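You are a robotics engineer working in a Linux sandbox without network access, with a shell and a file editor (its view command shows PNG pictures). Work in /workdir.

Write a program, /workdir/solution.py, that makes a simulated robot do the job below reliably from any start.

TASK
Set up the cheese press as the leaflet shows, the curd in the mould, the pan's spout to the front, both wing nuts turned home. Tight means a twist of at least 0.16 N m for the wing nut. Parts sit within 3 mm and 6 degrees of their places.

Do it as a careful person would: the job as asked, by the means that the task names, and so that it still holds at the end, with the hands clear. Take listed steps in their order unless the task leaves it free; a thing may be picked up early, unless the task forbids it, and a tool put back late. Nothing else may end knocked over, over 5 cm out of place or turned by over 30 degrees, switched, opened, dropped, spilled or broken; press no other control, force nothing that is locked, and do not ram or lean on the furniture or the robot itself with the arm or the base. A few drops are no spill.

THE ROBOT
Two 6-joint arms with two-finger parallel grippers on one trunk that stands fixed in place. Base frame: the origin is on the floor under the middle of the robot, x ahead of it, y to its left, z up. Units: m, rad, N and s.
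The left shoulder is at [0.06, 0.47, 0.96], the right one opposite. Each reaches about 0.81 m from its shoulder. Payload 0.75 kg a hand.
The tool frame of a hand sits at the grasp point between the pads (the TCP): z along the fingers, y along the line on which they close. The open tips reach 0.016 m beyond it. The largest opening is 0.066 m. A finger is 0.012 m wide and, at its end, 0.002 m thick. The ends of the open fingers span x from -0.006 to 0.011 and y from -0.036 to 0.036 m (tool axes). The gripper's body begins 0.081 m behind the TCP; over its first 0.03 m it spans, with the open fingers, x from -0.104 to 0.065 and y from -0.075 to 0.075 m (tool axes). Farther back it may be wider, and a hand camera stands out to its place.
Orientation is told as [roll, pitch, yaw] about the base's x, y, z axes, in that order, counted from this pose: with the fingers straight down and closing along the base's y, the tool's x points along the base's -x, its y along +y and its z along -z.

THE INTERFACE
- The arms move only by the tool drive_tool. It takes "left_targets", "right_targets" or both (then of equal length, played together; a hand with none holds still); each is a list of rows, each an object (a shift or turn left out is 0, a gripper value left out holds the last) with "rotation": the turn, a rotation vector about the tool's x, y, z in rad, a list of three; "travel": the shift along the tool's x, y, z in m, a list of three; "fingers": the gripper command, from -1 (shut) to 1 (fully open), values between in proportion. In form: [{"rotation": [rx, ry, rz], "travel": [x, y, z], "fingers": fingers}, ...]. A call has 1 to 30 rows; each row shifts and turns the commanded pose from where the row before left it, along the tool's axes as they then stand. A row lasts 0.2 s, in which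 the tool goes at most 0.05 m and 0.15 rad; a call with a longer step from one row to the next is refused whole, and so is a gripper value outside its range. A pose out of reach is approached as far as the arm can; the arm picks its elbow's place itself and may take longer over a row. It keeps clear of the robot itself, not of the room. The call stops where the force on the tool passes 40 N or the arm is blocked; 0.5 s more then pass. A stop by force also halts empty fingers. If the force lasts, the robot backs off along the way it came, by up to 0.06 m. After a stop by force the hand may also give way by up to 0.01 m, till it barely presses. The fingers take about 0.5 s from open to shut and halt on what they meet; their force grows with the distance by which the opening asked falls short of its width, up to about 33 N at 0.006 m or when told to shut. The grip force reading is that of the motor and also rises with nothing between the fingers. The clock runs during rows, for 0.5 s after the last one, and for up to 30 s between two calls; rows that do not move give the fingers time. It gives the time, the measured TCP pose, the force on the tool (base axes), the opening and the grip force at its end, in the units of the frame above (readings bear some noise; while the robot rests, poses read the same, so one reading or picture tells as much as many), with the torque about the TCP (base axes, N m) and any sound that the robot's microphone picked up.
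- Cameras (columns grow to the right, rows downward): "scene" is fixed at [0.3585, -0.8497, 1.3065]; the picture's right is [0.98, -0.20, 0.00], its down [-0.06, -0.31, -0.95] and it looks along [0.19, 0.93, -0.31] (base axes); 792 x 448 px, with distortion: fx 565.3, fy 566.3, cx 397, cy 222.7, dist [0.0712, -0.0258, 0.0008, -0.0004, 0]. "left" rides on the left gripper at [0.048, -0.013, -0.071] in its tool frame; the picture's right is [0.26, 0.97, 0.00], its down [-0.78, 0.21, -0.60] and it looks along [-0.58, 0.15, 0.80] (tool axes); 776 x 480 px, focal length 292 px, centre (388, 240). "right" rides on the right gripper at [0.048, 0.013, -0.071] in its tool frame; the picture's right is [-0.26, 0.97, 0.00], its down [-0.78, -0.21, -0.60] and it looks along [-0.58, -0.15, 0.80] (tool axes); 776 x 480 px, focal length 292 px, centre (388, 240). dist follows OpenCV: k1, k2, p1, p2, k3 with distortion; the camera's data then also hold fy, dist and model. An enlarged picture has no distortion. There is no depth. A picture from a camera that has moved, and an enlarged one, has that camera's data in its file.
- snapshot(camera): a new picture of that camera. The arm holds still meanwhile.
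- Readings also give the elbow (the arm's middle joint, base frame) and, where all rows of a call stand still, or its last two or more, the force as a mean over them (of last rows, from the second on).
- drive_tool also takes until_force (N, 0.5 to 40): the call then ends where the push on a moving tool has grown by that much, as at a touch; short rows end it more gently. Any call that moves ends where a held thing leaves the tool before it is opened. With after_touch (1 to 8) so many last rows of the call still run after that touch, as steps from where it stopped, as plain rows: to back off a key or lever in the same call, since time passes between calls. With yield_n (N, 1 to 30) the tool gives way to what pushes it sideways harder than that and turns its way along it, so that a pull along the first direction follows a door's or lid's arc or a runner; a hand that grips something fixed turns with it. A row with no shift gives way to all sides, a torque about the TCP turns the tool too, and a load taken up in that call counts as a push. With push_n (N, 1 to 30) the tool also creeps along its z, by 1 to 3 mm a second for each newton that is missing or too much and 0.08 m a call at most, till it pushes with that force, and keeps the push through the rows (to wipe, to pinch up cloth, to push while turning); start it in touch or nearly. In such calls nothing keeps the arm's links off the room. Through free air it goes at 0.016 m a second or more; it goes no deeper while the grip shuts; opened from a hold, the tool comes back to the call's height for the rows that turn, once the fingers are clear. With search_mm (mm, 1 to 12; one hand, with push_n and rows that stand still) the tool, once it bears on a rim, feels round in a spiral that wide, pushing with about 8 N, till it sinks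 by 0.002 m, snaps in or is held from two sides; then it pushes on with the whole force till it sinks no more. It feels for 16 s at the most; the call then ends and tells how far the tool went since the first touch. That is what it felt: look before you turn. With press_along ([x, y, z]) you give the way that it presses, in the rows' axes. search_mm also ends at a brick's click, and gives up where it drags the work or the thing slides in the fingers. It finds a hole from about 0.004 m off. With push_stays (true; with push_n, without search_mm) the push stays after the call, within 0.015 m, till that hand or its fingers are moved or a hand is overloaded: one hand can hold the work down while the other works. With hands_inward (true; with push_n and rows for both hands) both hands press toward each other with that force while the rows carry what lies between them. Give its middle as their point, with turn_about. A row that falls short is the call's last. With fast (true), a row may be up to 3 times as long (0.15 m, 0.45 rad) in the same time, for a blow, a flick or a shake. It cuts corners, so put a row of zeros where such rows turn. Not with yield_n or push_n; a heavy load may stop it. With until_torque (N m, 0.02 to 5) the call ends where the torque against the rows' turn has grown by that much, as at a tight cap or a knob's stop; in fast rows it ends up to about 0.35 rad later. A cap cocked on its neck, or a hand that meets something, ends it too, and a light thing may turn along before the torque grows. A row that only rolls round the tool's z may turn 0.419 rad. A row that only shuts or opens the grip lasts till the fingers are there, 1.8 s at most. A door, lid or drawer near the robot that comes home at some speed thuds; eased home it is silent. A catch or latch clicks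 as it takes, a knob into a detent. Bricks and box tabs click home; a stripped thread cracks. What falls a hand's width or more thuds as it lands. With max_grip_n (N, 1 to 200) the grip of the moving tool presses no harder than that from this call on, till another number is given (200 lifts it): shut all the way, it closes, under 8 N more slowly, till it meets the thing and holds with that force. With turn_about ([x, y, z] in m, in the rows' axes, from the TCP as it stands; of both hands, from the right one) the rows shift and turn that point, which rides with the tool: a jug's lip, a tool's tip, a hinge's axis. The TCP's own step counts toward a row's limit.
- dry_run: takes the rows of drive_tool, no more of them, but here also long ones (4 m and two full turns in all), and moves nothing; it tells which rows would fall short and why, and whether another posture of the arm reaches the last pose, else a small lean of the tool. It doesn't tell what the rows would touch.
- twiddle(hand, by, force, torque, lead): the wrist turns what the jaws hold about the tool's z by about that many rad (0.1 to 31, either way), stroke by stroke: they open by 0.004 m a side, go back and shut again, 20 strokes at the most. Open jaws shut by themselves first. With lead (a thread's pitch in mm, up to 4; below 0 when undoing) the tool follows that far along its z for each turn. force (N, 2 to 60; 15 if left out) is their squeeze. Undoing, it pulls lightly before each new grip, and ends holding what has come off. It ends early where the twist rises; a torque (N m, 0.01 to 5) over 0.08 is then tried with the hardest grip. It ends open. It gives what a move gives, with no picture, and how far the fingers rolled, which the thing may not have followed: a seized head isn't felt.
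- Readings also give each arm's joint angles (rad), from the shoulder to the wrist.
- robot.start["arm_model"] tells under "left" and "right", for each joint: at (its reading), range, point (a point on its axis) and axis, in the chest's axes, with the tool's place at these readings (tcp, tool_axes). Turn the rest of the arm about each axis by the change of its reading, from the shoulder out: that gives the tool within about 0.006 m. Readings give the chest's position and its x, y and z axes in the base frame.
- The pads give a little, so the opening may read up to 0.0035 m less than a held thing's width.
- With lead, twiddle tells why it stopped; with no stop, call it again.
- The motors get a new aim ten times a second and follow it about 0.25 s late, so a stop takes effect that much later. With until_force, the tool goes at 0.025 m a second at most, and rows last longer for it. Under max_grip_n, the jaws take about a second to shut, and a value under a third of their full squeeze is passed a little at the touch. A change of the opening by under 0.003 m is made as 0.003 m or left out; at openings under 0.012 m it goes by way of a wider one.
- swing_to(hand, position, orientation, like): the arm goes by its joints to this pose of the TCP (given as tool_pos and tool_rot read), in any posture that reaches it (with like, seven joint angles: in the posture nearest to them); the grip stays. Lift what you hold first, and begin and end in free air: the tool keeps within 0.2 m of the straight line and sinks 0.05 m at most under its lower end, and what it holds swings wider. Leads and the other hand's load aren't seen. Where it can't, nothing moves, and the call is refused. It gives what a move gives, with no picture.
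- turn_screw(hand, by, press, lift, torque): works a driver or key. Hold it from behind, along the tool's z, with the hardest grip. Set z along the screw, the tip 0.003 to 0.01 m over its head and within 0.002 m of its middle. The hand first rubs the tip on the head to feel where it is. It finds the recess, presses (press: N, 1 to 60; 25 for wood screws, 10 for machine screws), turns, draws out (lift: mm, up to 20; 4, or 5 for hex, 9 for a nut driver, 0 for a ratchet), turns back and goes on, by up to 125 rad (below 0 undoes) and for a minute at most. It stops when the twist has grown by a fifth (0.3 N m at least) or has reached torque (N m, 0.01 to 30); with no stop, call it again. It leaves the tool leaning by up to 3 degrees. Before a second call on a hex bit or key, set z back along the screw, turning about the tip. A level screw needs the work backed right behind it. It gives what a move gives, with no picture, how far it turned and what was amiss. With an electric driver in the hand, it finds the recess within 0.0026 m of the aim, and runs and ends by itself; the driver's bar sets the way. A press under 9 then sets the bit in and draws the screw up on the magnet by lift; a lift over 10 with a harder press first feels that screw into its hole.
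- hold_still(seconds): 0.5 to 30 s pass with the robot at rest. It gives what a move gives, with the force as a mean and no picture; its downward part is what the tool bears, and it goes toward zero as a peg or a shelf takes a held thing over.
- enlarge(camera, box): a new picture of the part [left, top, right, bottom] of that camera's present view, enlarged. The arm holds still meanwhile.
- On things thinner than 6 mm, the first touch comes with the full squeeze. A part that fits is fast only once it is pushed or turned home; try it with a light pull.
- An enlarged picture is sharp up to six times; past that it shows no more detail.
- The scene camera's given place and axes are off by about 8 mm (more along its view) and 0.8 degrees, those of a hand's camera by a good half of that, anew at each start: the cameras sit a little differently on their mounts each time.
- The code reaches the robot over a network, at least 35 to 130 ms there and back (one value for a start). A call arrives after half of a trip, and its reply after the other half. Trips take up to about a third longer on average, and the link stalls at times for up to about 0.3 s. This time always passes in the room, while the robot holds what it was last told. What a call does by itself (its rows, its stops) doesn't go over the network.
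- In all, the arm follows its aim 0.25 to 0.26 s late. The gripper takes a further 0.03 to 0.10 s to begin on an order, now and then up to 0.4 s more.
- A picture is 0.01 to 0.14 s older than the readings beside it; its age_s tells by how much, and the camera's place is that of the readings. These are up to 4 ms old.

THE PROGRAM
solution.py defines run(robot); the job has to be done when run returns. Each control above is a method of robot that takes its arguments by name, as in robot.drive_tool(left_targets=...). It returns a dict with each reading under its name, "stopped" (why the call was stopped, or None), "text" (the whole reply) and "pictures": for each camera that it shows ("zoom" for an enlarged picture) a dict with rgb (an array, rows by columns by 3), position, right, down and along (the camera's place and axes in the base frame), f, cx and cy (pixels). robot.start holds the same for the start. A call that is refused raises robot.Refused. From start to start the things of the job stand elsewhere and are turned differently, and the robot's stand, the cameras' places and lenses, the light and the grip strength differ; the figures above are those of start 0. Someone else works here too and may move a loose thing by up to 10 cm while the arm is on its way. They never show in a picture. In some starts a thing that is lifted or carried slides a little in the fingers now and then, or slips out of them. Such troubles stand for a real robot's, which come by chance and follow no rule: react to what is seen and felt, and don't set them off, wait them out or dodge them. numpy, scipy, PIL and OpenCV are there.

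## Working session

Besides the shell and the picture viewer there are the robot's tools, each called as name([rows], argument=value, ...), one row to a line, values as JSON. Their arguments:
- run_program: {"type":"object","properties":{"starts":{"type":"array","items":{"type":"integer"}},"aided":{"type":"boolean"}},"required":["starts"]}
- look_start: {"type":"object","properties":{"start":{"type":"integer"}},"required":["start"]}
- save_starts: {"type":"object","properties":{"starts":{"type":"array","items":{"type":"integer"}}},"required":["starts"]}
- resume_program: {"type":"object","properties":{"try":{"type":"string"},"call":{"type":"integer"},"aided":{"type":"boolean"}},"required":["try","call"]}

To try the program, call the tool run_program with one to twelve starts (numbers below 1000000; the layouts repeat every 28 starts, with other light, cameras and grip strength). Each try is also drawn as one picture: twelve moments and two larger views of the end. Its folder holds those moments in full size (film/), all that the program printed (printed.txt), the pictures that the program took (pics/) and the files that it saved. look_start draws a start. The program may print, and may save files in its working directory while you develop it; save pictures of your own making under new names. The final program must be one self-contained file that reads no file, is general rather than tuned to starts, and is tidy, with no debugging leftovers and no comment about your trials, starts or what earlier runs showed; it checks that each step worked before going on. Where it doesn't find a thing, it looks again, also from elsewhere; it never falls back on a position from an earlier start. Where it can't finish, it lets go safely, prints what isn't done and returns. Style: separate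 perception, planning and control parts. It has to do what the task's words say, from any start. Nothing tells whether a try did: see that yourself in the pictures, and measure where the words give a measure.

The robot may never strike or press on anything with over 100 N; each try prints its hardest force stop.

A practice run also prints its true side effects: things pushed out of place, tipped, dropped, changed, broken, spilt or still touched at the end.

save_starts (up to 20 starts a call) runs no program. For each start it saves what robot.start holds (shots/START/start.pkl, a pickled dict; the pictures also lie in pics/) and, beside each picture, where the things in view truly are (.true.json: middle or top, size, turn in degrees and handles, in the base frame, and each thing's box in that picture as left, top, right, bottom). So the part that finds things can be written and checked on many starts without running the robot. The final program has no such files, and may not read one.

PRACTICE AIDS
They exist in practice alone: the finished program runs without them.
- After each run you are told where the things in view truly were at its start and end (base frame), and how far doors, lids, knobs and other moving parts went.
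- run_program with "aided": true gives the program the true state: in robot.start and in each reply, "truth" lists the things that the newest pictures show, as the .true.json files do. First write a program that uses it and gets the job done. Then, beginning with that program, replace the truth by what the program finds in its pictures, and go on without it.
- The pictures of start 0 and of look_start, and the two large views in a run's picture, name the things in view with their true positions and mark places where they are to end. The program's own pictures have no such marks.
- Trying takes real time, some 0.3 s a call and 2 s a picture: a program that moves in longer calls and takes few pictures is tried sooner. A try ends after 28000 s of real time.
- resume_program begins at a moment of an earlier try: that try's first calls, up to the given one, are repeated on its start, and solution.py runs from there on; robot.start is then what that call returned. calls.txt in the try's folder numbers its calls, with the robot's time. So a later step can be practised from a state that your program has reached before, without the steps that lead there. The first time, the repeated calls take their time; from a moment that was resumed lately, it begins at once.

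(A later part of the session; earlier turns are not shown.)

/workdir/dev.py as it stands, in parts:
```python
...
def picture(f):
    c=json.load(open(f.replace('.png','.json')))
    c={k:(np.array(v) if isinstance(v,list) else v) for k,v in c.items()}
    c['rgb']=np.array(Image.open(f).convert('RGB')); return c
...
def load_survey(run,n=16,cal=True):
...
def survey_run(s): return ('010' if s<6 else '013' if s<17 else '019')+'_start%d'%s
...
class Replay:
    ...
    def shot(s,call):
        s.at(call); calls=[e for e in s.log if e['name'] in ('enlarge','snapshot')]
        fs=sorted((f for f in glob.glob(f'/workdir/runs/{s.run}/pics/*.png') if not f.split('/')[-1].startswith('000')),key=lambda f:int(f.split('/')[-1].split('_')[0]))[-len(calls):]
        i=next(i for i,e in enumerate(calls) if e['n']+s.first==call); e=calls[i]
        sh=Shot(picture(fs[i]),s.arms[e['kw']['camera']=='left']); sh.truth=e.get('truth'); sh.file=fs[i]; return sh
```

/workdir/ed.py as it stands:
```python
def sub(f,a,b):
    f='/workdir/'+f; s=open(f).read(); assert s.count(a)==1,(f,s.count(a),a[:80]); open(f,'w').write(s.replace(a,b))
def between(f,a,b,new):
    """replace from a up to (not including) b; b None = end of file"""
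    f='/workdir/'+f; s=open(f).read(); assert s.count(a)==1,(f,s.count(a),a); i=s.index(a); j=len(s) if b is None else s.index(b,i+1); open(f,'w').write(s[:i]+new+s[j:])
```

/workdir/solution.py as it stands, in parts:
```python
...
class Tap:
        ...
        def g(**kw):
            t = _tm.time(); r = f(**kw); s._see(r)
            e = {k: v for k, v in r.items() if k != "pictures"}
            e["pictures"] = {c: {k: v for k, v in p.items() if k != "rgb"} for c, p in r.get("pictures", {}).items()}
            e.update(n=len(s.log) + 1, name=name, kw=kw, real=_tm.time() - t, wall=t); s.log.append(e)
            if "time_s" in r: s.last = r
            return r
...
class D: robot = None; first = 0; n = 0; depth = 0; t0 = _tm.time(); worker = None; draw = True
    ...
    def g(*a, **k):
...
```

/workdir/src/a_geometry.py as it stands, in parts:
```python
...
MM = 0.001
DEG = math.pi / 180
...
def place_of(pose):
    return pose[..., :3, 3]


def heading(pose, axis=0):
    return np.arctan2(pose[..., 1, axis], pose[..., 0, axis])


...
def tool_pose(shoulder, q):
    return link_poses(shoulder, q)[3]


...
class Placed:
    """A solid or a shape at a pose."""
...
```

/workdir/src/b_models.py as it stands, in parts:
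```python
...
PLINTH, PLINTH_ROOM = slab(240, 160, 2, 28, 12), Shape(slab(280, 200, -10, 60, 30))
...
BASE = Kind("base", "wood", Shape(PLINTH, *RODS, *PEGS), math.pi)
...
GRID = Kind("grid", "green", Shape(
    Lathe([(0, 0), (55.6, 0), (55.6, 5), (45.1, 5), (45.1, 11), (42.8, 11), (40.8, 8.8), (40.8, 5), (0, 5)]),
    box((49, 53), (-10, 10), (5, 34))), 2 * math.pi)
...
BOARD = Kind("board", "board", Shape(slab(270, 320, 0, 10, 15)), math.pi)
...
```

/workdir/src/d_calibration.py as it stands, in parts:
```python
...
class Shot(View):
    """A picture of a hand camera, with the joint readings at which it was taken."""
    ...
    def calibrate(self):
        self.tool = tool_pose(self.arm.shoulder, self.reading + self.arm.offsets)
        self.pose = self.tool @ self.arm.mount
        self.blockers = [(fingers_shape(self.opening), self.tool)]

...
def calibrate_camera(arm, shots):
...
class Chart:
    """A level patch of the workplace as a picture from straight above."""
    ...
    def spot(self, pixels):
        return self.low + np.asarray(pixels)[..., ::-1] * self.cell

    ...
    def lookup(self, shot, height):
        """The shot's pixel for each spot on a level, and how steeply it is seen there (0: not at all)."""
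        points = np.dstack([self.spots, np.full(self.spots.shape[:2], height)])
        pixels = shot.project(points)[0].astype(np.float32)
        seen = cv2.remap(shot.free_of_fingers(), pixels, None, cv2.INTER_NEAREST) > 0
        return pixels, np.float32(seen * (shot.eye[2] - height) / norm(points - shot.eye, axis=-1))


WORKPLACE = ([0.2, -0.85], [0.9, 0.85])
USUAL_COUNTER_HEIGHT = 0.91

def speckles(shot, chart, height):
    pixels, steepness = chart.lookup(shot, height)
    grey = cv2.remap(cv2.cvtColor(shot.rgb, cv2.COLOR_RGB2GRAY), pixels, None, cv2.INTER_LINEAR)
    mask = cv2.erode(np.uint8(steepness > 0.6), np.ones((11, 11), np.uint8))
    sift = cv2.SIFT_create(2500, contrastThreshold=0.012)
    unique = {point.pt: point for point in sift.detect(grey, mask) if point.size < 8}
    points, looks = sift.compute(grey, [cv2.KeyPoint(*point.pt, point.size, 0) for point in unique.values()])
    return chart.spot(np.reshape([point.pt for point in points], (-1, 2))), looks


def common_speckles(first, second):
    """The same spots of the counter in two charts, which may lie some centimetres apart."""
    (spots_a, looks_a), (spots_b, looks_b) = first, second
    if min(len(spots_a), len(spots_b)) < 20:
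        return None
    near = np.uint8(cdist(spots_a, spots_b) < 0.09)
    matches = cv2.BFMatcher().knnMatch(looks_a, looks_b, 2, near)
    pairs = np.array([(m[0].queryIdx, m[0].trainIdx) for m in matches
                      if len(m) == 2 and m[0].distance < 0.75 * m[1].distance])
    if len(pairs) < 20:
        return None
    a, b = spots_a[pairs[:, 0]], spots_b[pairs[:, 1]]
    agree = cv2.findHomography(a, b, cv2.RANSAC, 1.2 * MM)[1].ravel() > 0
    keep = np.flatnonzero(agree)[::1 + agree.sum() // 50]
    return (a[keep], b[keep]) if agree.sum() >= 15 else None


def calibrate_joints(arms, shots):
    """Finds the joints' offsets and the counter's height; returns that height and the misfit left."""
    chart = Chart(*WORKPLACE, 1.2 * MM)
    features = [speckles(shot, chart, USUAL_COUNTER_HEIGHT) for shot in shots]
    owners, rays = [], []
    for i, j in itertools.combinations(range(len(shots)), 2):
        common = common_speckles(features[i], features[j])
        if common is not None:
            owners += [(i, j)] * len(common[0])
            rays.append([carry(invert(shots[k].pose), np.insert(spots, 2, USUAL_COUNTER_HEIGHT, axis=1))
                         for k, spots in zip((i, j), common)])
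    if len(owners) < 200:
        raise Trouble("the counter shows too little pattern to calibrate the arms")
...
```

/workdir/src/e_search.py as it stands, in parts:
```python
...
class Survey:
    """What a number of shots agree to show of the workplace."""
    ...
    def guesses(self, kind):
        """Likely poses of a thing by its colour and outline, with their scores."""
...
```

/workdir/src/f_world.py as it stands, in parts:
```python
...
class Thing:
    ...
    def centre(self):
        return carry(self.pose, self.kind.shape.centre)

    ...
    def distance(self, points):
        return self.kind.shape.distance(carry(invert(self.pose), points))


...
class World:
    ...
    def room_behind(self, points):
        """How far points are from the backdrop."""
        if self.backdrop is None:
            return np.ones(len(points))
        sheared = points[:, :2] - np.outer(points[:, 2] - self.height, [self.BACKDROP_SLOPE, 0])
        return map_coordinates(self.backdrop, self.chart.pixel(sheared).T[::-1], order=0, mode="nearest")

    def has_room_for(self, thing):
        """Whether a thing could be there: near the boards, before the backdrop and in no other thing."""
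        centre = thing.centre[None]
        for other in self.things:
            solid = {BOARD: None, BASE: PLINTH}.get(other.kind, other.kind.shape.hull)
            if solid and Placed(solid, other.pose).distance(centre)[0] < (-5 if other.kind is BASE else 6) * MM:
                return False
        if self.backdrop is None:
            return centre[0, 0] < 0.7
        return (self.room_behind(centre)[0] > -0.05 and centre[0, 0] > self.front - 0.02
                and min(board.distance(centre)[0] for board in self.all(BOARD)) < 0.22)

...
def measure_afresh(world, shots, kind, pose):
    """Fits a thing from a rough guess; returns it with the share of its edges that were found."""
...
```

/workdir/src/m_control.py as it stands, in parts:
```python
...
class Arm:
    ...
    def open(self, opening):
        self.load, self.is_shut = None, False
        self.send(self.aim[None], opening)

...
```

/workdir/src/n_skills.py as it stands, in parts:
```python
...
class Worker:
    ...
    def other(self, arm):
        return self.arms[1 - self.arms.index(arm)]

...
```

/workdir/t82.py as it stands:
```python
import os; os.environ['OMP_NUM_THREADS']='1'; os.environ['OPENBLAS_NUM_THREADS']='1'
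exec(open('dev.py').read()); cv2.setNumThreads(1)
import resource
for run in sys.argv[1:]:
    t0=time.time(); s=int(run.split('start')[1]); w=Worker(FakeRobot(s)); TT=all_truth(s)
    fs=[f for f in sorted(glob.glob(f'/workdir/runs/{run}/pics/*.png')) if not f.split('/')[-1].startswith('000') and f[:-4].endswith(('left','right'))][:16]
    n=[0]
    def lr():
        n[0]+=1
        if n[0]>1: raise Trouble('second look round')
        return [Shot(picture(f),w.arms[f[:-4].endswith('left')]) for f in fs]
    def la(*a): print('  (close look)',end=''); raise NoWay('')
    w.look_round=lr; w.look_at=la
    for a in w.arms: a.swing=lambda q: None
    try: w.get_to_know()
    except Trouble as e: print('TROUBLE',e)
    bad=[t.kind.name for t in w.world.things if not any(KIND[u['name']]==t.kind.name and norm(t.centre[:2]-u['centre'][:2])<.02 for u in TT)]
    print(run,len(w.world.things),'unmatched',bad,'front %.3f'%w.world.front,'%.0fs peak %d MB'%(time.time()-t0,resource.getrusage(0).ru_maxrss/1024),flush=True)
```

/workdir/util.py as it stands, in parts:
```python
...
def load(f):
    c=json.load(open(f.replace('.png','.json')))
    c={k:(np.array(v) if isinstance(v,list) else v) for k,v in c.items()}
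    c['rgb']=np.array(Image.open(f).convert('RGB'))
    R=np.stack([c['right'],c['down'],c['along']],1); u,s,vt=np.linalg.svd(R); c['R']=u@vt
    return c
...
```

```bash
cd /workdir; cat >> t82.py <<'EOF'
    if len(w.world.things)<16:
        W=w.world; print([(t.kind.name,(t.centre*1e3).round(),round(heading(t.pose)/DEG)) for t in W.things],W.height)
        cv2.imwrite('o.png',np.uint8(255*(W.backdrop<0)))
        shots=[Shot(picture(f),w.arms[f[:-4].endswith('left')]) for f in fs]; S=Survey(shots,W.height)
        for sc,p in sorted(S.guesses(GRID),key=lambda g:-g[0])[:3]:
            t=Thing(GRID,p); print(sc,t.centre,W.has_room_for(t),W.room_behind(t.centre[None]),measure_afresh(W,shots,GRID,p)[1])
EOF
python3 t82.py 033_start12
```

```text
TROUBLE second look round
033_start12 3 unmatched [] front 0.282 20s peak 544 MB
[('board', array([ 443., -354.,  921.]), -3), ('board', array([ 442., -353.,  928.]), -3), ('base', array([ 520.,  -52., 1034.]), -1)] 0.9154645499968428
0.9380796 [0.53 0.19 0.93] False [0.05] 0.5003969572435769
```

```bash
cd /workdir; dmesg 2>/dev/null | tail -3; cat /sys/fs/cgroup/memory.events /sys/fs/cgroup/memory.peak /sys/fs/cgroup/memory.max 2>/dev/null; sed -n 1,84p src/c_vision.py; sed -n 122,236p src/c_vision.py
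```

```text
# ======================================================================================
# PERCEPTION
# ======================================================================================

class View:
    """A picture and the pose of the camera that took it."""

    def __init__(self, picture, pose):
        self.rgb = np.ascontiguousarray(picture["rgb"], np.uint8)
        self.focal, self.centre = picture["f"], np.array([picture["cx"], picture["cy"]]) - PIXEL_CENTRE
        self.size = np.array(self.rgb.shape[1::-1])
        self.pose = pose
        self.blockers = []
        self._blurred = {}

    @property
    def eye(self):
        return place_of(self.pose)

    def seen_from(self, frame):
        """The same picture with another frame for its world."""
        view = copy.copy(self)
        view.pose = invert(frame) @ self.pose
        view.blockers = [(shape, invert(frame) @ pose) for shape, pose in self.blockers]
        return view

    def behind(self, *bodies):
        view = copy.copy(self)
        view.blockers = [*self.blockers, *bodies]
        return view

    def repainted(self, rgb):
        view = copy.copy(self)
        view.rgb, view._blurred = np.uint8(rgb), {}
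        return view

    def project(self, points):
        local = carry(invert(self.pose), points)
        depth = np.maximum(local[..., 2], 1e-3)
        return local[..., :2] / depth[..., None] * self.focal + self.centre, depth

    def rays(self, pixels):
        flat = (pixels - self.centre) / self.focal
        return np.concatenate([flat, np.ones_like(flat[..., :1])], -1) @ self.pose[:3, :3].T

    def on_level(self, pixels, height):
        rays = self.rays(pixels)
        return self.eye + rays * (height - self.eye[2]) / np.minimum(rays[..., 2:], -1e-3)

    def frames(self, pixels, margin=2):
        return ((pixels >= margin) & (pixels < self.size - 1 - margin)).all(-1)

    def shows(self, points, bodies=()):
        """Which points lie in the picture with neither the fingers nor a body in front."""
        pixels, depth = self.project(points)
        shown = self.frames(pixels) & (depth > NEAREST_SHOWN)
        for shape, pose in itertools.chain(self.blockers, bodies):
            if shown.any():
                eye = carry(invert(pose), self.eye)
                rays = (points[shown] - self.eye) @ pose[:3, :3]
                shown[shown] = shape.entry(eye, rays) > 1 - 0.6 * MM / norm(rays, axis=1)
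        return shown

    def colours(self, pixels, blur=1.0):
        """The colours at a table of pixels."""
        level = max(0, round(2 * math.log2(blur)))
        if level not in self._blurred:
            self._blurred[level] = cv2.GaussianBlur(np.float32(self.rgb), (0, 0), 0.7 * 2 ** (level / 2))
        return cv2.remap(self._blurred[level], np.float32(pixels), None, cv2.INTER_LINEAR,
                         borderMode=cv2.BORDER_REPLICATE)


def blank_view(pose):
    """What a hand camera would frame from a pose."""
    return View({"rgb": np.zeros((*PICTURE_SIZE[::-1], 3), np.uint8), "f": FOCAL_LENGTH,
                 "cx": PICTURE_SIZE[0] / 2, "cy": PICTURE_SIZE[1] / 2}, pose)


TONES = np.float32([[0.2, 0.3, 0.1], [1.5, -1.5, 0], [0, 1.2, -1.2]]).T
PIXEL_CENTRE, NEAREST_SHOWN = 0.5, 0.04


# ---- Fitting a shape's edges to pictures ----------------------------------------------

@dataclass
class EdgeTrace:
    """Contrast across the expected edges of a body, sampled along their normals."""
    gain: np.ndarray
    stride: np.ndarray
    contrast: np.ndarray
    weight: np.ndarray

    SAMPLES = 9

    def peaks(self):
        """Where contrast peaks (in strides off the expected edge), and how strongly."""
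        before, here, after = self.contrast[:, :-2], self.contrast[:, 1:-1], self.contrast[:, 2:]
        peak = (here > before) & (here >= after)
        offset = np.where(peak, 0.5 * (before - after) / np.minimum(before - 2 * here + after, -1e-9), 0)
        return np.arange(1 - self.SAMPLES, self.SAMPLES) + offset, peak * here ** 2 / (here ** 2 + 0.05 ** 2)


def visible_edges(view, shape, pose, others=(), step=None):
    eye = carry(invert(pose), view.eye)
    step = step or min(shape.radius / 20, max(0.1, norm(eye - shape.centre) - shape.radius) * 12 / view.focal)
    points, directions = shape.edges(eye, step)
    points, directions = carry(pose, points), directions @ pose[:3, :3].T
    shown = view.shows(points, [(shape, pose), *others])
    return points[shown], directions[shown]


def trace_edges(view, points, directions, pivot, reach):
    pixels, depth = view.project(points)
    tangent = view.project(points + 0.1 * MM * directions)[0] - pixels
    weight = np.minimum(1, norm(tangent, axis=1) * depth / (0.1 * MM * view.focal))
    tangent = unit(tangent)
    normal = tangent[:, ::-1] * [1, -1]
    stride = max(0.7, reach * view.focal / np.median(depth) / (EdgeTrace.SAMPLES - 1))
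    across = np.arange(-EdgeTrace.SAMPLES - 1, EdgeTrace.SAMPLES + 2) * stride
    table = pixels[:, None] + across[:, None] * normal[:, None]
    colours = np.array([view.colours(table + k * max(1.5, stride) * tangent[:, None], stride) for k in (-1, 0, 1)])
    left, middle, right = colours / np.exp(np.log(colours[1] + 20).mean(1, keepdims=True)) @ TONES
    mean = (left + middle + right) / 3
    contrast = norm(mean[:, 2:] - mean[:, :-2], axis=2) - 0.5 * norm(left - right, axis=2)[:, 1:-1]
    local = np.c_[normal * view.focal, -(normal * (pixels - view.centre)).sum(1)] / depth[:, None]
    pull = local @ view.pose[:3, :3].T / stride
    gain = np.c_[pull, np.cross(points - place_of(pivot), pull)].reshape(-1, 2, 3) @ pivot[:3, :3]
    return EdgeTrace(gain.reshape(-1, 6), stride * depth / view.focal, np.maximum(contrast, 0), weight)


def trace_body(views, shape, pose, pivot, reach, others=(), step=None):
    traces = []
    for view in views:
        points, directions = visible_edges(view, shape, pose, others, step)
        if len(points) > 5:
            traces.append(vars(trace_edges(view, points, directions, pivot, reach)).values())
    return EdgeTrace(*joined(traces)) if traces else None


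def matched_edges(trace, step, tolerance):
    """For each point the offset of the most likely edge, and the trust in it."""
    offsets, strength = trace.peaks()
    likelihood = strength * np.exp(-0.5 * ((offsets - (trace.gain @ step)[:, None]) / tolerance) ** 2)
    best = likelihood.argmax(1)[:, None]
    return np.take_along_axis(offsets, best, 1)[:, 0], np.take_along_axis(likelihood, best, 1)[:, 0] * trace.weight


def best_jump(trace, spread):
    """The one of many trial steps that lays the most edges on contrast."""
    limit = np.minimum(2.5 * spread, (trace.SAMPLES - 1) / np.maximum(np.percentile(abs(trace.gain), 90, axis=0), 1e-9))
    trials = np.random.default_rng(0).uniform(-1, 1, (1200, 6)) * limit
    trials[:400] *= np.linspace(0, 1, 400)[:, None]
    keep = slice(None, None, 1 + len(trace.gain) // 600)
    worth = np.pad(trace.contrast[keep] / (trace.contrast[keep] + 0.1) * trace.weight[keep, None], ((0, 0), (1, 1)))
    column = np.clip(np.rint(trials @ trace.gain[keep].T) + trace.SAMPLES + 1, 0, worth.shape[1] - 1).astype(int)
    return trials[worth[np.arange(len(worth)), column].sum(1).argmax()]


def fit_pose(views, shape, pose, spread, reaches, pivot=None, others=()):
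    """Moves a body until its edges lie on those in the pictures.

    The spread tells how far off the pose may be along and about the axes of the pivot; the reaches how
    far edges are looked for, round by round. Returns the pose and the share of edges that were found.
    """
    pivot = shift(carry(pose, shape.centre)) if pivot is None else pivot
    spread, held = np.maximum(spread, 1e-6), invert(pivot) @ pose
    total, support = np.zeros(6), 0.0
    coiled = [view for view in views if shape is SPRING.shape and shows_coils(view, pose)]
    views = [*[coil_outline(view, pose) for view in coiled], *views]
    for number, reach in enumerate(reaches):
        moved = pivot @ nudge(total)
        trace = trace_body(views, shape, moved @ held, moved, reach, others)
        if trace is None:
            return pose, 0.0
        step = best_jump(trace, spread) if number == 0 else np.zeros(6)
        for tolerance in (2.5, 2.0, 1.5, 1.2, 1.0):
            offset, trust = matched_edges(trace, step, tolerance)
            weighted = trace.gain.T * trust * min(60 / len(trust), 0.4)
            step = np.linalg.solve(weighted @ trace.gain + np.diag(spread ** -2), weighted @ offset - total / spread ** 2)
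        total = difference(pivot, moved @ nudge(step))
        support = matched_edges(trace, step, 1.2)[1].sum() / trace.weight.sum()
    fitted = pivot @ nudge(total) @ held
    if coiled:
        support = 0.7 * support + np.mean([coil_rhythm(view, fitted) for view in coiled])
    return fitted @ turn(Z, -difference(pose, fitted)[5] * shape.is_round), support


def seek_pose(views, shape, pose, spread, reaches, pivot=None, others=()):
    """Like fit_pose; where that finds few edges, it is tried again from guesses round the first."""
    best = fit_pose(views, shape, pose, spread, reaches, pivot, others)
    if best[1] < 0.5 and reaches[0] > 5 * MM:
        pivot = shift(carry(pose, shape.centre)) if pivot is None else pivot
        for step in np.random.default_rng(0).choice([-1.5, 0, 1.5], (8, 6)) * spread:
            guess = pivot @ nudge(step) @ invert(pivot)
            other = fit_pose(views, shape, guess @ pose, spread, reaches, guess @ pivot, others)
            best = other if other[1] > best[1] + 0.04 else best
    return best
```

```bash
cd /workdir; python3 - <<'EOF'
from ed import *
sub('src/f_world.py','''            solid = {BOARD: None, BASE: PLINTH}.get(other.kind, other.kind.shape.hull)
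            if solid and Placed(solid, other.pose).distance(centre)[0] < (-5 if other.kind is BASE else 6) * MM:
                return False
''','''            solid, gap = (PLINTH, -5 * MM) if other.kind is BASE else (other.kind.shape.hull, 6 * MM)
            if (other.kind is not BOARD or thing.kind is BOARD) and Placed(solid, other.pose).distance(centre)[0] < gap:
                return False
''')
sub('src/c_vision.py','''        self.blockers = []
        self._blurred = {}
''','''        self.blockers = []
''')
sub('src/c_vision.py','''        view.rgb, view._blurred = np.uint8(rgb), {}
''','''        view.rgb = np.uint8(rgb)
''')
between('src/c_vision.py','    def colours(self','\n\ndef blank_view','''    @functools.lru_cache(24)
    def blurred(self, level):
        return cv2.GaussianBlur(np.uint16(self.rgb) * 256, (0, 0), 0.7 * 2 ** (level / 2))

    def colours(self, pixels, blur=1.0):
        """The colours at a table of pixels."""
        picture = self.blurred(max(0, round(2 * math.log2(blur))))
        return np.float32(cv2.remap(picture, np.float32(pixels), None, cv2.INTER_LINEAR, borderMode=cv2.BORDER_REPLICATE)) / 256
''')
between('src/d_calibration.py','def speckles(','def common_speckles','''def speckles(shot, charts):
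    """The places and the looks of the most marked spots that a shot shows on the counter."""
    sift, found = cv2.SIFT_create(contrastThreshold=0.012), []
    for chart in charts:
        pixels, steepness = chart.lookup(shot, USUAL_COUNTER_HEIGHT)
        grey = cv2.remap(cv2.cvtColor(shot.rgb, cv2.COLOR_RGB2GRAY), pixels, None, cv2.INTER_LINEAR)
        mask = cv2.erode(np.uint8(steepness > 0.6), np.ones((11, 11), np.uint8))
        unique = {point.pt: point for point in (sift.detect(grey, mask) if mask.any() else ()) if point.size < 8}
        if unique:
            points, looks = sift.compute(grey, [cv2.KeyPoint(*point.pt, point.size, 0, point.response) for point in unique.values()])
            found += [(point.response, chart.spot(point.pt), look) for point, look in zip(points, looks)]
    found = sorted(found, key=lambda speckle: -speckle[0])[:1800]
    return np.array([spot for _, spot, _ in found]), np.array([look for _, _, look in found])


''')
sub('src/d_calibration.py','''    chart = Chart(*WORKPLACE, 1.2 * MM)
    features = [speckles(shot, chart, USUAL_COUNTER_HEIGHT) for shot in shots]
''','''    (near, right), (far, left) = WORKPLACE
    charts = [Chart([near, a], [far, b], 1.2 * MM) for a, b in itertools.pairwise(np.linspace(right, left, 6))]
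    features = [speckles(shot, charts) for shot in shots]
''')
EOF
cat > t83.py <<'EOF'
import os; os.environ['OMP_NUM_THREADS']='1'; os.environ['OPENBLAS_NUM_THREADS']='1'
exec(open('dev.py').read()); cv2.setNumThreads(1)
import resource
_cs=common_speckles; N=[]
def common_speckles(a,b):
    r=_cs(a,b); N.append(0 if r is None else len(r[0])); return r
for s in map(int,sys.argv[1:]):
    t0=time.time(); run=survey_run(s); h0,c0=pickle.load(open(f'runs/{run}/cal.pkl','rb')); N.clear()
    arms,shots,h=load_survey(run,cal=False)
    for a in arms.values(): calibrate_camera(a,[x for x in shots if x.arm is a])
    for x in shots: x.calibrate()
    t1=time.time(); h,mis=calibrate_joints(list(arms.values()),shots)
    q=np.array([0.3,.3,1.2,0,1.2,0]); d=[]
    for k,a in arms.items(): d.append((place_of(tool_pose(a.shoulder,q*a.mirror+a.offsets))-place_of(tool_pose(a.shoulder,q*a.mirror+c0[k][0])))*1e3)
    print(s,'dh %.2f mis %.2f'%((h-h0)*1e3,mis*1e3),'pairs',np.count_nonzero(N),sum(N),*d,'%.0f+%.0fs peak %d MB'%(t1-t0,time.time()-t1,resource.getrusage(0).ru_maxrss/1024),flush=True)
EOF
python3 t83.py 0 1 2 & python3 t83.py 12 13 20; wait
```

```text
12 dh 0.00 mis 0.37 pairs 81 3155 [ 0.    0.08 -0.04] [-0.09 -0.06  0.04] 4+10s peak 239 MB
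0 dh -0.12 mis 0.30 pairs 77 3070 [ 0.05  0.08 -0.1 ] [ 0.05 -0.03 -0.2 ] 4+10s peak 239 MB
13 dh -0.08 mis 0.36 pairs 75 2892 [ 0.05  0.01 -0.07] [-0.02  0.11 -0.  ] 4+9s peak 241 MB
1 dh -0.12 mis 0.32 pairs 75 3055 [-0.09 -0.13  0.03] [-0.   -0.06 -0.06] 4+10s peak 243 MB
20 dh 0.10 mis 0.35 pairs 83 3273 [ 0.45 -0.11 -0.21] [-0.    0.15 -0.03] 4+8s peak 241 MB
2 dh 0.01 mis 0.32 pairs 77 3036 [-0.02  0.    0.03] [0.01 0.01 0.01] 4+9s peak 243 MB
```

```bash
cd /workdir; python3 - <<'EOF'
s=open('t82.py').read().split("    if len(w.world.things)<16")[0]
s=s.replace("for run in sys.argv[1:]:\n","for run in sys.argv[1:]:\n    run=run if 'start' in run else survey_run(int(run))\n")
open('t82.py','w').write(s)
EOF
(python3 t82.py 033_start12 $(seq 0 13) > o1.txt 2>&1 & python3 t82.py 033_start20 $(seq 14 27) > o2.txt 2>&1; wait); cat o1.txt o2.txt
```

```text
Still running in the background as job /tmp/bash_jobs.1000/d6dbb93b2c31 (pid 17417).
```

```bash
cd /workdir; python3 lg.py 033_start19 -b | tail -60 | cut -c1-150
```

```text
#274 t589 r1565 align step0:pan
#277 t594 r1574 fit step1:grid
#288 t617 r1606 run left grid off [178.6 251.1 6.5]
#297 t641 r1648 HOVER [0.2 0 ] TRUE (1 0) z49 t0 y-61
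#303 t649 r1661 check_seat left grid off [0 0 0]
#315 t667 r1689 run left grid off [-0.7 -3.9 28.2]
#332 t694 r1738 HOVER [-0.7 -0.1] TRUE (0 -1) z49 t0 y61
#338 t703 r1752 check_seat left grid off [0 0 0]
#349 t719 r1775 run left grid off [-1.6 -2 27.4]
#359 t737 r1810 HOVER [-0.5 0.4] TRUE (1 1) z49 t0 y0
#365 t746 r1824 check_seat left grid off [0 0 0]
#366 t746 r1826 align step1:grid
#369 t753 r1836 fit step2:mould
#380 t771 r1861 run left mould off [-25.1 217.9 2.4]
#393 t790 r1896 HOVER [-0.2 -0.2] TRUE (1 0) z50 t0 y49
#397 t796 r1906 check_seat left mould off [0 0 0]
#398 t796 r1908 fit step3:curd
#410 t815 r1933 run left curd off [-38.9 325.9 0.1]
#423 t834 r1970 HOVER [0.3 -0.1] TRUE (1 0) z115 t2 y59
#433 t848 r1996 HOVER [0.7 -0.2] TRUE (2 0) z114 t0 y59
#439 t858 r2011 check_seat left curd off [0 0 0]
#440 t858 r2013 centre_curd 
#442 t862 r2018 fit step4:follower
#451 t880 r2039 run left follower off [-75 439.2 -56.7]
#461 t902 r2073 HOVER [-0.7 -0 ] TRUE (1 1) z115 t0 y29
#467 t912 r2088 check_seat left follower off [0 0 0]
#468 t912 r2090 fit step5:pusher
#480 t932 r2118 run left pusher off [31.6 -264.6 -63.5]
#495 t956 r2163 HOVER [-0.3 -0.4] TRUE (1 -1) z122 t0 y-52
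#501 t965 r2181 check_seat left pusher off [0 0 0]
#502 t965 r2183 align step5:pusher
#505 t971 r2193 slide pusher[488 135 1048] t0 [-2 2 0] y-0
#524 t1004 r2238 fit step6:bar
#537 t1028 r2277 hand_over <right lean -39 az -70 at [418 -120 1055] c0.1 AIR> <left lean -59 az -250 at [418 -120 1055] c0.2 AIR>
#554 t1060 r2335 run left bar off [-73.1 -251.1 17.8]
#574 t1090 r2398 HOVER [0.1 -1.1] TRUE (8 37) z238 t1 y-1
#578 t1109 r2443 FEEL 15s [-7.3 -8.8 -0.2]
#593 t1132 r2485 HOVER [-0.3 0.1] TRUE (7 38) z234 t1 y-1
#597 t1150 r2518 FEEL 15s [-2.8 -12.3 0.2]
#616 t1178 r2569 HOVER [1.8 -2.3] TRUE (10 35) z239 t1 y-1
#620 t1200 r2612 FEEL 19s [-9.1 0.5 0.2]
#638 t1226 r2659 HOVER [1.8 3.9] TRUE (10 41) z238 t1 y-1
#642 t1244 r2691 FEEL 15s [-7 -12.6 -0.2]
#652 t1260 r2722 HOVER [-2.8 -0.8] TRUE (5 37) z238 t1 y-1
#656 t1282 r2773 FEEL 19s [5.5 4.8 0.4]
#658 t1285 r2780 set_aside bar[489 141 1162] t2
#658 t1285 r2782 hand_over <left lean -62 az -250 at [418 -120 1055] c0.3 AIR> <right lean -39 az -70 at [418 -120 1055] c0.1 AIR>
#680 t1329 r2862 !! run Trouble the bar does not go in
#680 t1329 r2862 fit step6:bar
#692 t1354 r2905 hand_over <left lean -40 az -250 at [418 0 1055] c0.1 AIR> <right lean 90 az -250 at [418 0 1055] c0.3 AIR>
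#695 t1364 r2924 !! take Trouble the right arm does not reach there
#695 t1364 r2924 fit step6:bar
#695 t1364 r2924 hand_over <left lean -39 az -250 at [418 0 1055] c0.1 AIR> <right lean 90 az -250 at [418 0 1055] c0.3 AIR>
#697 t1366 r2929 !! take Trouble the right arm does not reach there
#697 t1366 r2929 fit step6:bar
#697 t1366 r2930 hand_over <left lean -39 az -250 at [418 0 1055] c0.1 AIR> <right lean 90 az -250 at [418 0 1055] c0.3 AIR>
#698 t1366 r2933 !! take Trouble the right arm does not reach there
#698 t1366 r2933 withdraw 
#698 t1366 r2933 set_aside bar[418 -2 1060] t0
#706 t1386 r2960 end
```

```bash
cd /workdir; cat /tmp/bash_jobs.1000/d6dbb93b2c31/rc 2>/dev/null; echo ---; cat o1.txt; echo ---; cat o2.txt; wc -l src/*.py; free -m
```

```text
---
033_start12 16 unmatched [] front 0.282 40s peak 471 MB
  (close look)010_start0 16 unmatched [] front 0.374 50s peak 475 MB
010_start1 16 unmatched [] front 0.278 41s peak 475 MB
  (close look)010_start2 16 unmatched [] front 0.280 57s peak 477 MB
010_start3 16 unmatched [] front 0.282 41s peak 478 MB
010_start4 16 unmatched [] front 0.276 41s peak 483 MB
010_start5 16 unmatched [] front 0.318 40s peak 483 MB
013_start6 16 unmatched [] front 0.286 39s peak 483 MB
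013_start7 16 unmatched [] front 0.277 39s peak 483 MB
  (close look)013_start8 16 unmatched [] front 0.280 44s peak 483 MB
013_start9 16 unmatched ['follower', 'pan'] front 0.270 40s peak 483 MB
013_start10 16 unmatched [] front 0.280 40s peak 483 MB
013_start11 16 unmatched ['board'] front 0.331 40s peak 483 MB
013_start12 16 unmatched [] front 0.280 40s peak 483 MB
---
  (close look)033_start20 16 unmatched [] front 0.276 57s peak 466 MB
  (close look)013_start14 16 unmatched [] front 0.380 53s peak 474 MB
  (close look)013_start15 16 unmatched [] front 0.324 44s peak 479 MB
  (close look)013_start16 16 unmatched [] front 0.276 56s peak 479 MB
019_start17 16 unmatched [] front 0.274 41s peak 479 MB
019_start18 16 unmatched ['board'] front 0.278 40s peak 479 MB
019_start19 16 unmatched ['board'] front 0.378 41s peak 479 MB
  (close look)019_start20 16 unmatched [] front 0.276 56s peak 480 MB
019_start21 16 unmatched ['board'] front 0.278 40s peak 480 MB
019_start22 16 unmatched [] front 0.278 38s peak 480 MB
  (close look)019_start23 16 unmatched [] front 0.278 56s peak 480 MB
019_start24 16 unmatched [] front 0.280 42s peak 480 MB
019_start25 16 unmatched [] front 0.280 42s peak 480 MB
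   329 src/a_geometry.py
   108 src/b_models.py
   236 src/c_vision.py
   146 src/d_calibration.py
    81 src/e_search.py
   300 src/f_world.py
   474 src/g_plan.py
   238 src/h_press.py
   109 src/kin0.py
   182 src/m_control.py
   418 src/n_skills.py
   133 src/o_insertion.py
   111 src/p_turning.py
    22 src/z_job.py
  2887 total
               total        used        free      shared  buff/cache   available
Mem:            3984         888        2667          13         664        3096
Swap:              0           0           0
```

```bash
cd /workdir; grep STROKE runs/033_start23/log.txt | cut -c1-220 | tail -80; tail -30 runs/033_start23/printed.txt | cut -c1-200
```

```text
#476 t877 r2198    STROKE hub 0.14 28/29 h225.5 y-179 TRUE z226 y-179 b-1 w17.6 Mz 0.20  
#484 t893 r2227    STROKE WING 0.14 91/91 h224.9 y90 TRUE z225 y89 b-1 w44.8 Mz 0.13  
#490 t907 r2255    STROKE hub 0.14 90/90 h224.8 y-0 TRUE z225 y0 b-1 w17.6 Mz 0.21  
#496 t923 r2289    STROKE WING 0.14 90/90 h224.4 y-90 TRUE z225 y-90 b-1 w44.8 Mz 0.19  
#502 t939 r2323    STROKE hub 0.14 90/90 h224.4 y-180 TRUE z224 y-180 b-1 w17.6 Mz 0.19  
#508 t957 r2357    STROKE WING 0.14 90/90 h223.7 y90 TRUE z224 y90 b-1 w44.8 Mz 0.21  
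#514 t970 r2384    STROKE hub 0.14 90/90 h223.5 y0 TRUE z224 y0 b-1 w17.6 Mz 0.16  
#520 t987 r2422    STROKE WING 0.14 90/90 h223.1 y-90 TRUE z223 y-90 b-1 w44.8 Mz 0.22  
#526 t1005 r2466    STROKE hub 0.14 90/90 h222.8 y-180 TRUE z223 y-180 b-1 w17.6 Mz 0.21  
#532 t1022 r2507    STROKE WING 0.14 90/90 h222.4 y90 TRUE z223 y90 b-1 w44.8 Mz 0.22  
#538 t1039 r2543    STROKE hub 0.14 89/90 h222.3 y1 TRUE z222 y1 b-1 w17.6 Mz 0.22  
#544 t1055 r2579    STROKE WING 0.14 91/91 h221.8 y-90 TRUE z222 y-90 b-1 w44.8 Mz 0.21  
#550 t1072 r2612    STROKE hub 0.14 90/90 h221.6 y-180 TRUE z222 y-180 b-1 w17.6 Mz 0.20  
#556 t1089 r2643    STROKE WING 0.14 90/90 h221.0 y90 TRUE z222 y89 b-1 w44.8 Mz 0.23  
#562 t1106 r2675    STROKE hub 0.14 89/90 h221.0 y0 TRUE z221 y0 b-1 w17.6 Mz 0.22  
#568 t1124 r2711    STROKE WING 0.14 90/90 h220.8 y-90 TRUE z221 y-90 b-1 w44.8 Mz 0.20  
#575 t1138 r2736    STROKE hub 0.14 89/90 h220.4 y-180 TRUE z221 y-180 b-1 w17.6 Mz 0.16  
#581 t1155 r2765    STROKE WING 0.14 90/90 h220.0 y90 TRUE z220 y90 b-1 w44.8 Mz 0.24  
#587 t1172 r2795    STROKE hub 0.14 90/90 h219.7 y0 TRUE z220 y0 b-1 w17.6 Mz 0.20  
#593 t1189 r2826    STROKE WING 0.14 91/90 h219.4 y-90 TRUE z220 y-90 b-1 w44.8 Mz 0.16  
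#599 t1206 r2860    STROKE hub 0.14 90/90 h219.3 y-180 TRUE z219 y-180 b-1 w17.6 Mz 0.24  
#605 t1224 r2903    STROKE WING 0.14 90/90 h218.7 y90 TRUE z219 y90 b-1 w44.8 Mz 0.22  
#611 t1237 r2933    STROKE hub 0.14 90/90 h218.4 y0 TRUE z219 y0 b-1 w17.6 Mz 0.21  
#617 t1254 r2970    STROKE WING 0.14 90/90 h218.1 y-90 TRUE z218 y-90 b-1 w44.8 Mz 0.21  
#624 t1265 r2995    STROKE hub 0.14 51/90 h217.7 y-141 TRUE z218 y-141 b-1 w17.6 Mz -0.23  row 13 (right torque grew by the amount  
#643 t1297 r3049    STROKE WING 0.3 10/11 h216.7 y-152 TRUE z218 y-151 b-1 w44.8 Mz 0.32  
#652 t1311 r3076    STROKE WING 0.3 0/11 h216.5 y-152 TRUE z218 y-151 b-1 w44.5 Mz 0.24  
#658 t1322 r3103    STROKE WING 0.3 1/11 h216.8 y-153 TRUE z218 y-151 b-1 w44.5 Mz 0.27  
#678 t1362 r3170    STROKE WING 0.14 55/54 h225.4 y79 TRUE z226 y80 b-1 w44.8 Mz 0.20  
#685 t1381 r3217    STROKE hub 0.14 89/89 h225.2 y-9 TRUE z225 y-9 b-1 w17.6 Mz 0.20  
#692 t1397 r3252    STROKE WING 0.14 91/91 h224.8 y-100 TRUE z225 y-100 b-1 w44.8 Mz 0.22  
#699 t1412 r3283    STROKE hub 0.14 89/90 h224.4 y171 TRUE z225 y171 b-1 w17.6 Mz 0.18  
#705 t1429 r3326    STROKE WING 0.14 92/91 h224.3 y79 TRUE z224 y80 b-1 w44.8 Mz 0.19  
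#714 t1450 r3365    STROKE hub 0.14 89/89 h223.9 y-10 TRUE z224 y-9 b-1 w17.6 Mz 0.21  
#720 t1467 r3406    STROKE WING 0.14 90/90 h223.6 y-100 TRUE z224 y-99 b-1 w44.8 Mz 0.24  
#729 t1488 r3454    STROKE hub 0.14 90/90 h223.1 y170 TRUE z223 y171 b-2 w17.6 Mz 0.19  
#736 t1507 r3496    STROKE WING 0.14 90/90 h222.9 y80 TRUE z223 y81 b-2 w44.8 Mz 0.22  
#742 t1524 r3544    STROKE hub 0.14 89/90 h222.6 y-9 TRUE z223 y-9 b-2 w17.6 Mz 0.18  
#749 t1540 r3582    STROKE WING 0.14 91/91 h222.3 y-101 TRUE z222 y-100 b-2 w44.8 Mz 0.20  
#755 t1553 r3619    STROKE hub 0.14 88/89 h221.7 y172 TRUE z222 y171 b-2 w17.6 Mz 0.14  
#761 t1570 r3663    STROKE WING 0.14 93/92 h221.7 y79 TRUE z222 y79 b-2 w44.8 Mz 0.21  
#767 t1588 r3705    STROKE hub 0.14 89/89 h221.2 y-10 TRUE z222 y-9 b-2 w17.6 Mz 0.20  
#773 t1605 r3749    STROKE WING 0.14 90/90 h221.0 y-100 TRUE z221 y-100 b-2 w44.8 Mz 0.24  
#779 t1621 r3786    STROKE hub 0.14 89/90 h220.7 y171 TRUE z221 y171 b-2 w17.6 Mz 0.23  
#787 t1638 r3820    STROKE WING 0.14 91/91 h220.4 y80 TRUE z221 y81 b-2 w44.8 Mz 0.25  
#793 t1652 r3854    STROKE hub 0.14 91/90 h220.1 y-10 TRUE z220 y-9 b-2 w17.6 Mz 0.22  
#799 t1666 r3890    STROKE WING 0.14 89/90 h220.0 y-100 TRUE z220 y-99 b-3 w44.8 Mz 0.25  
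#805 t1684 r3941    STROKE hub 0.14 91/90 h219.5 y169 TRUE z220 y170 b-3 w17.6 Mz 0.21  
#813 t1704 r3995    STROKE WING 0.14 89/89 h219.1 y80 TRUE z219 y81 b-3 w44.8 Mz 0.22  
#819 t1724 r4050    STROKE hub 0.14 91/90 h218.9 y-10 TRUE z219 y-10 b-3 w17.6 Mz 0.21  
#828 t1745 r4105    STROKE WING 0.14 90/90 h218.5 y-101 TRUE z219 y-100 b-3 w44.8 Mz 0.18  
#834 t1764 r4149    STROKE hub 0.14 89/89 h218.2 y170 TRUE z218 y171 b-3 w17.6 Mz 0.17  
#841 t1776 r4176    STROKE WING 0.14 58/90 h217.8 y113 TRUE z218 y112 b-3 w44.8 Mz -0.26  row 14 (right torque grew by the amount  
#848 t1787 r4203    STROKE WING 0.3 -0/11 h217.7 y113 TRUE z218 y112 b-3 w44.8 Mz 0.07  
#856 t1799 r4231    STROKE WING 0.3 -2/11 h217.6 y115 TRUE z218 y114 b-4 w0.0 Mz 0.14  row 9 (right held thing left the tool; t 
The press is set up and both wing nuts are tight.
```

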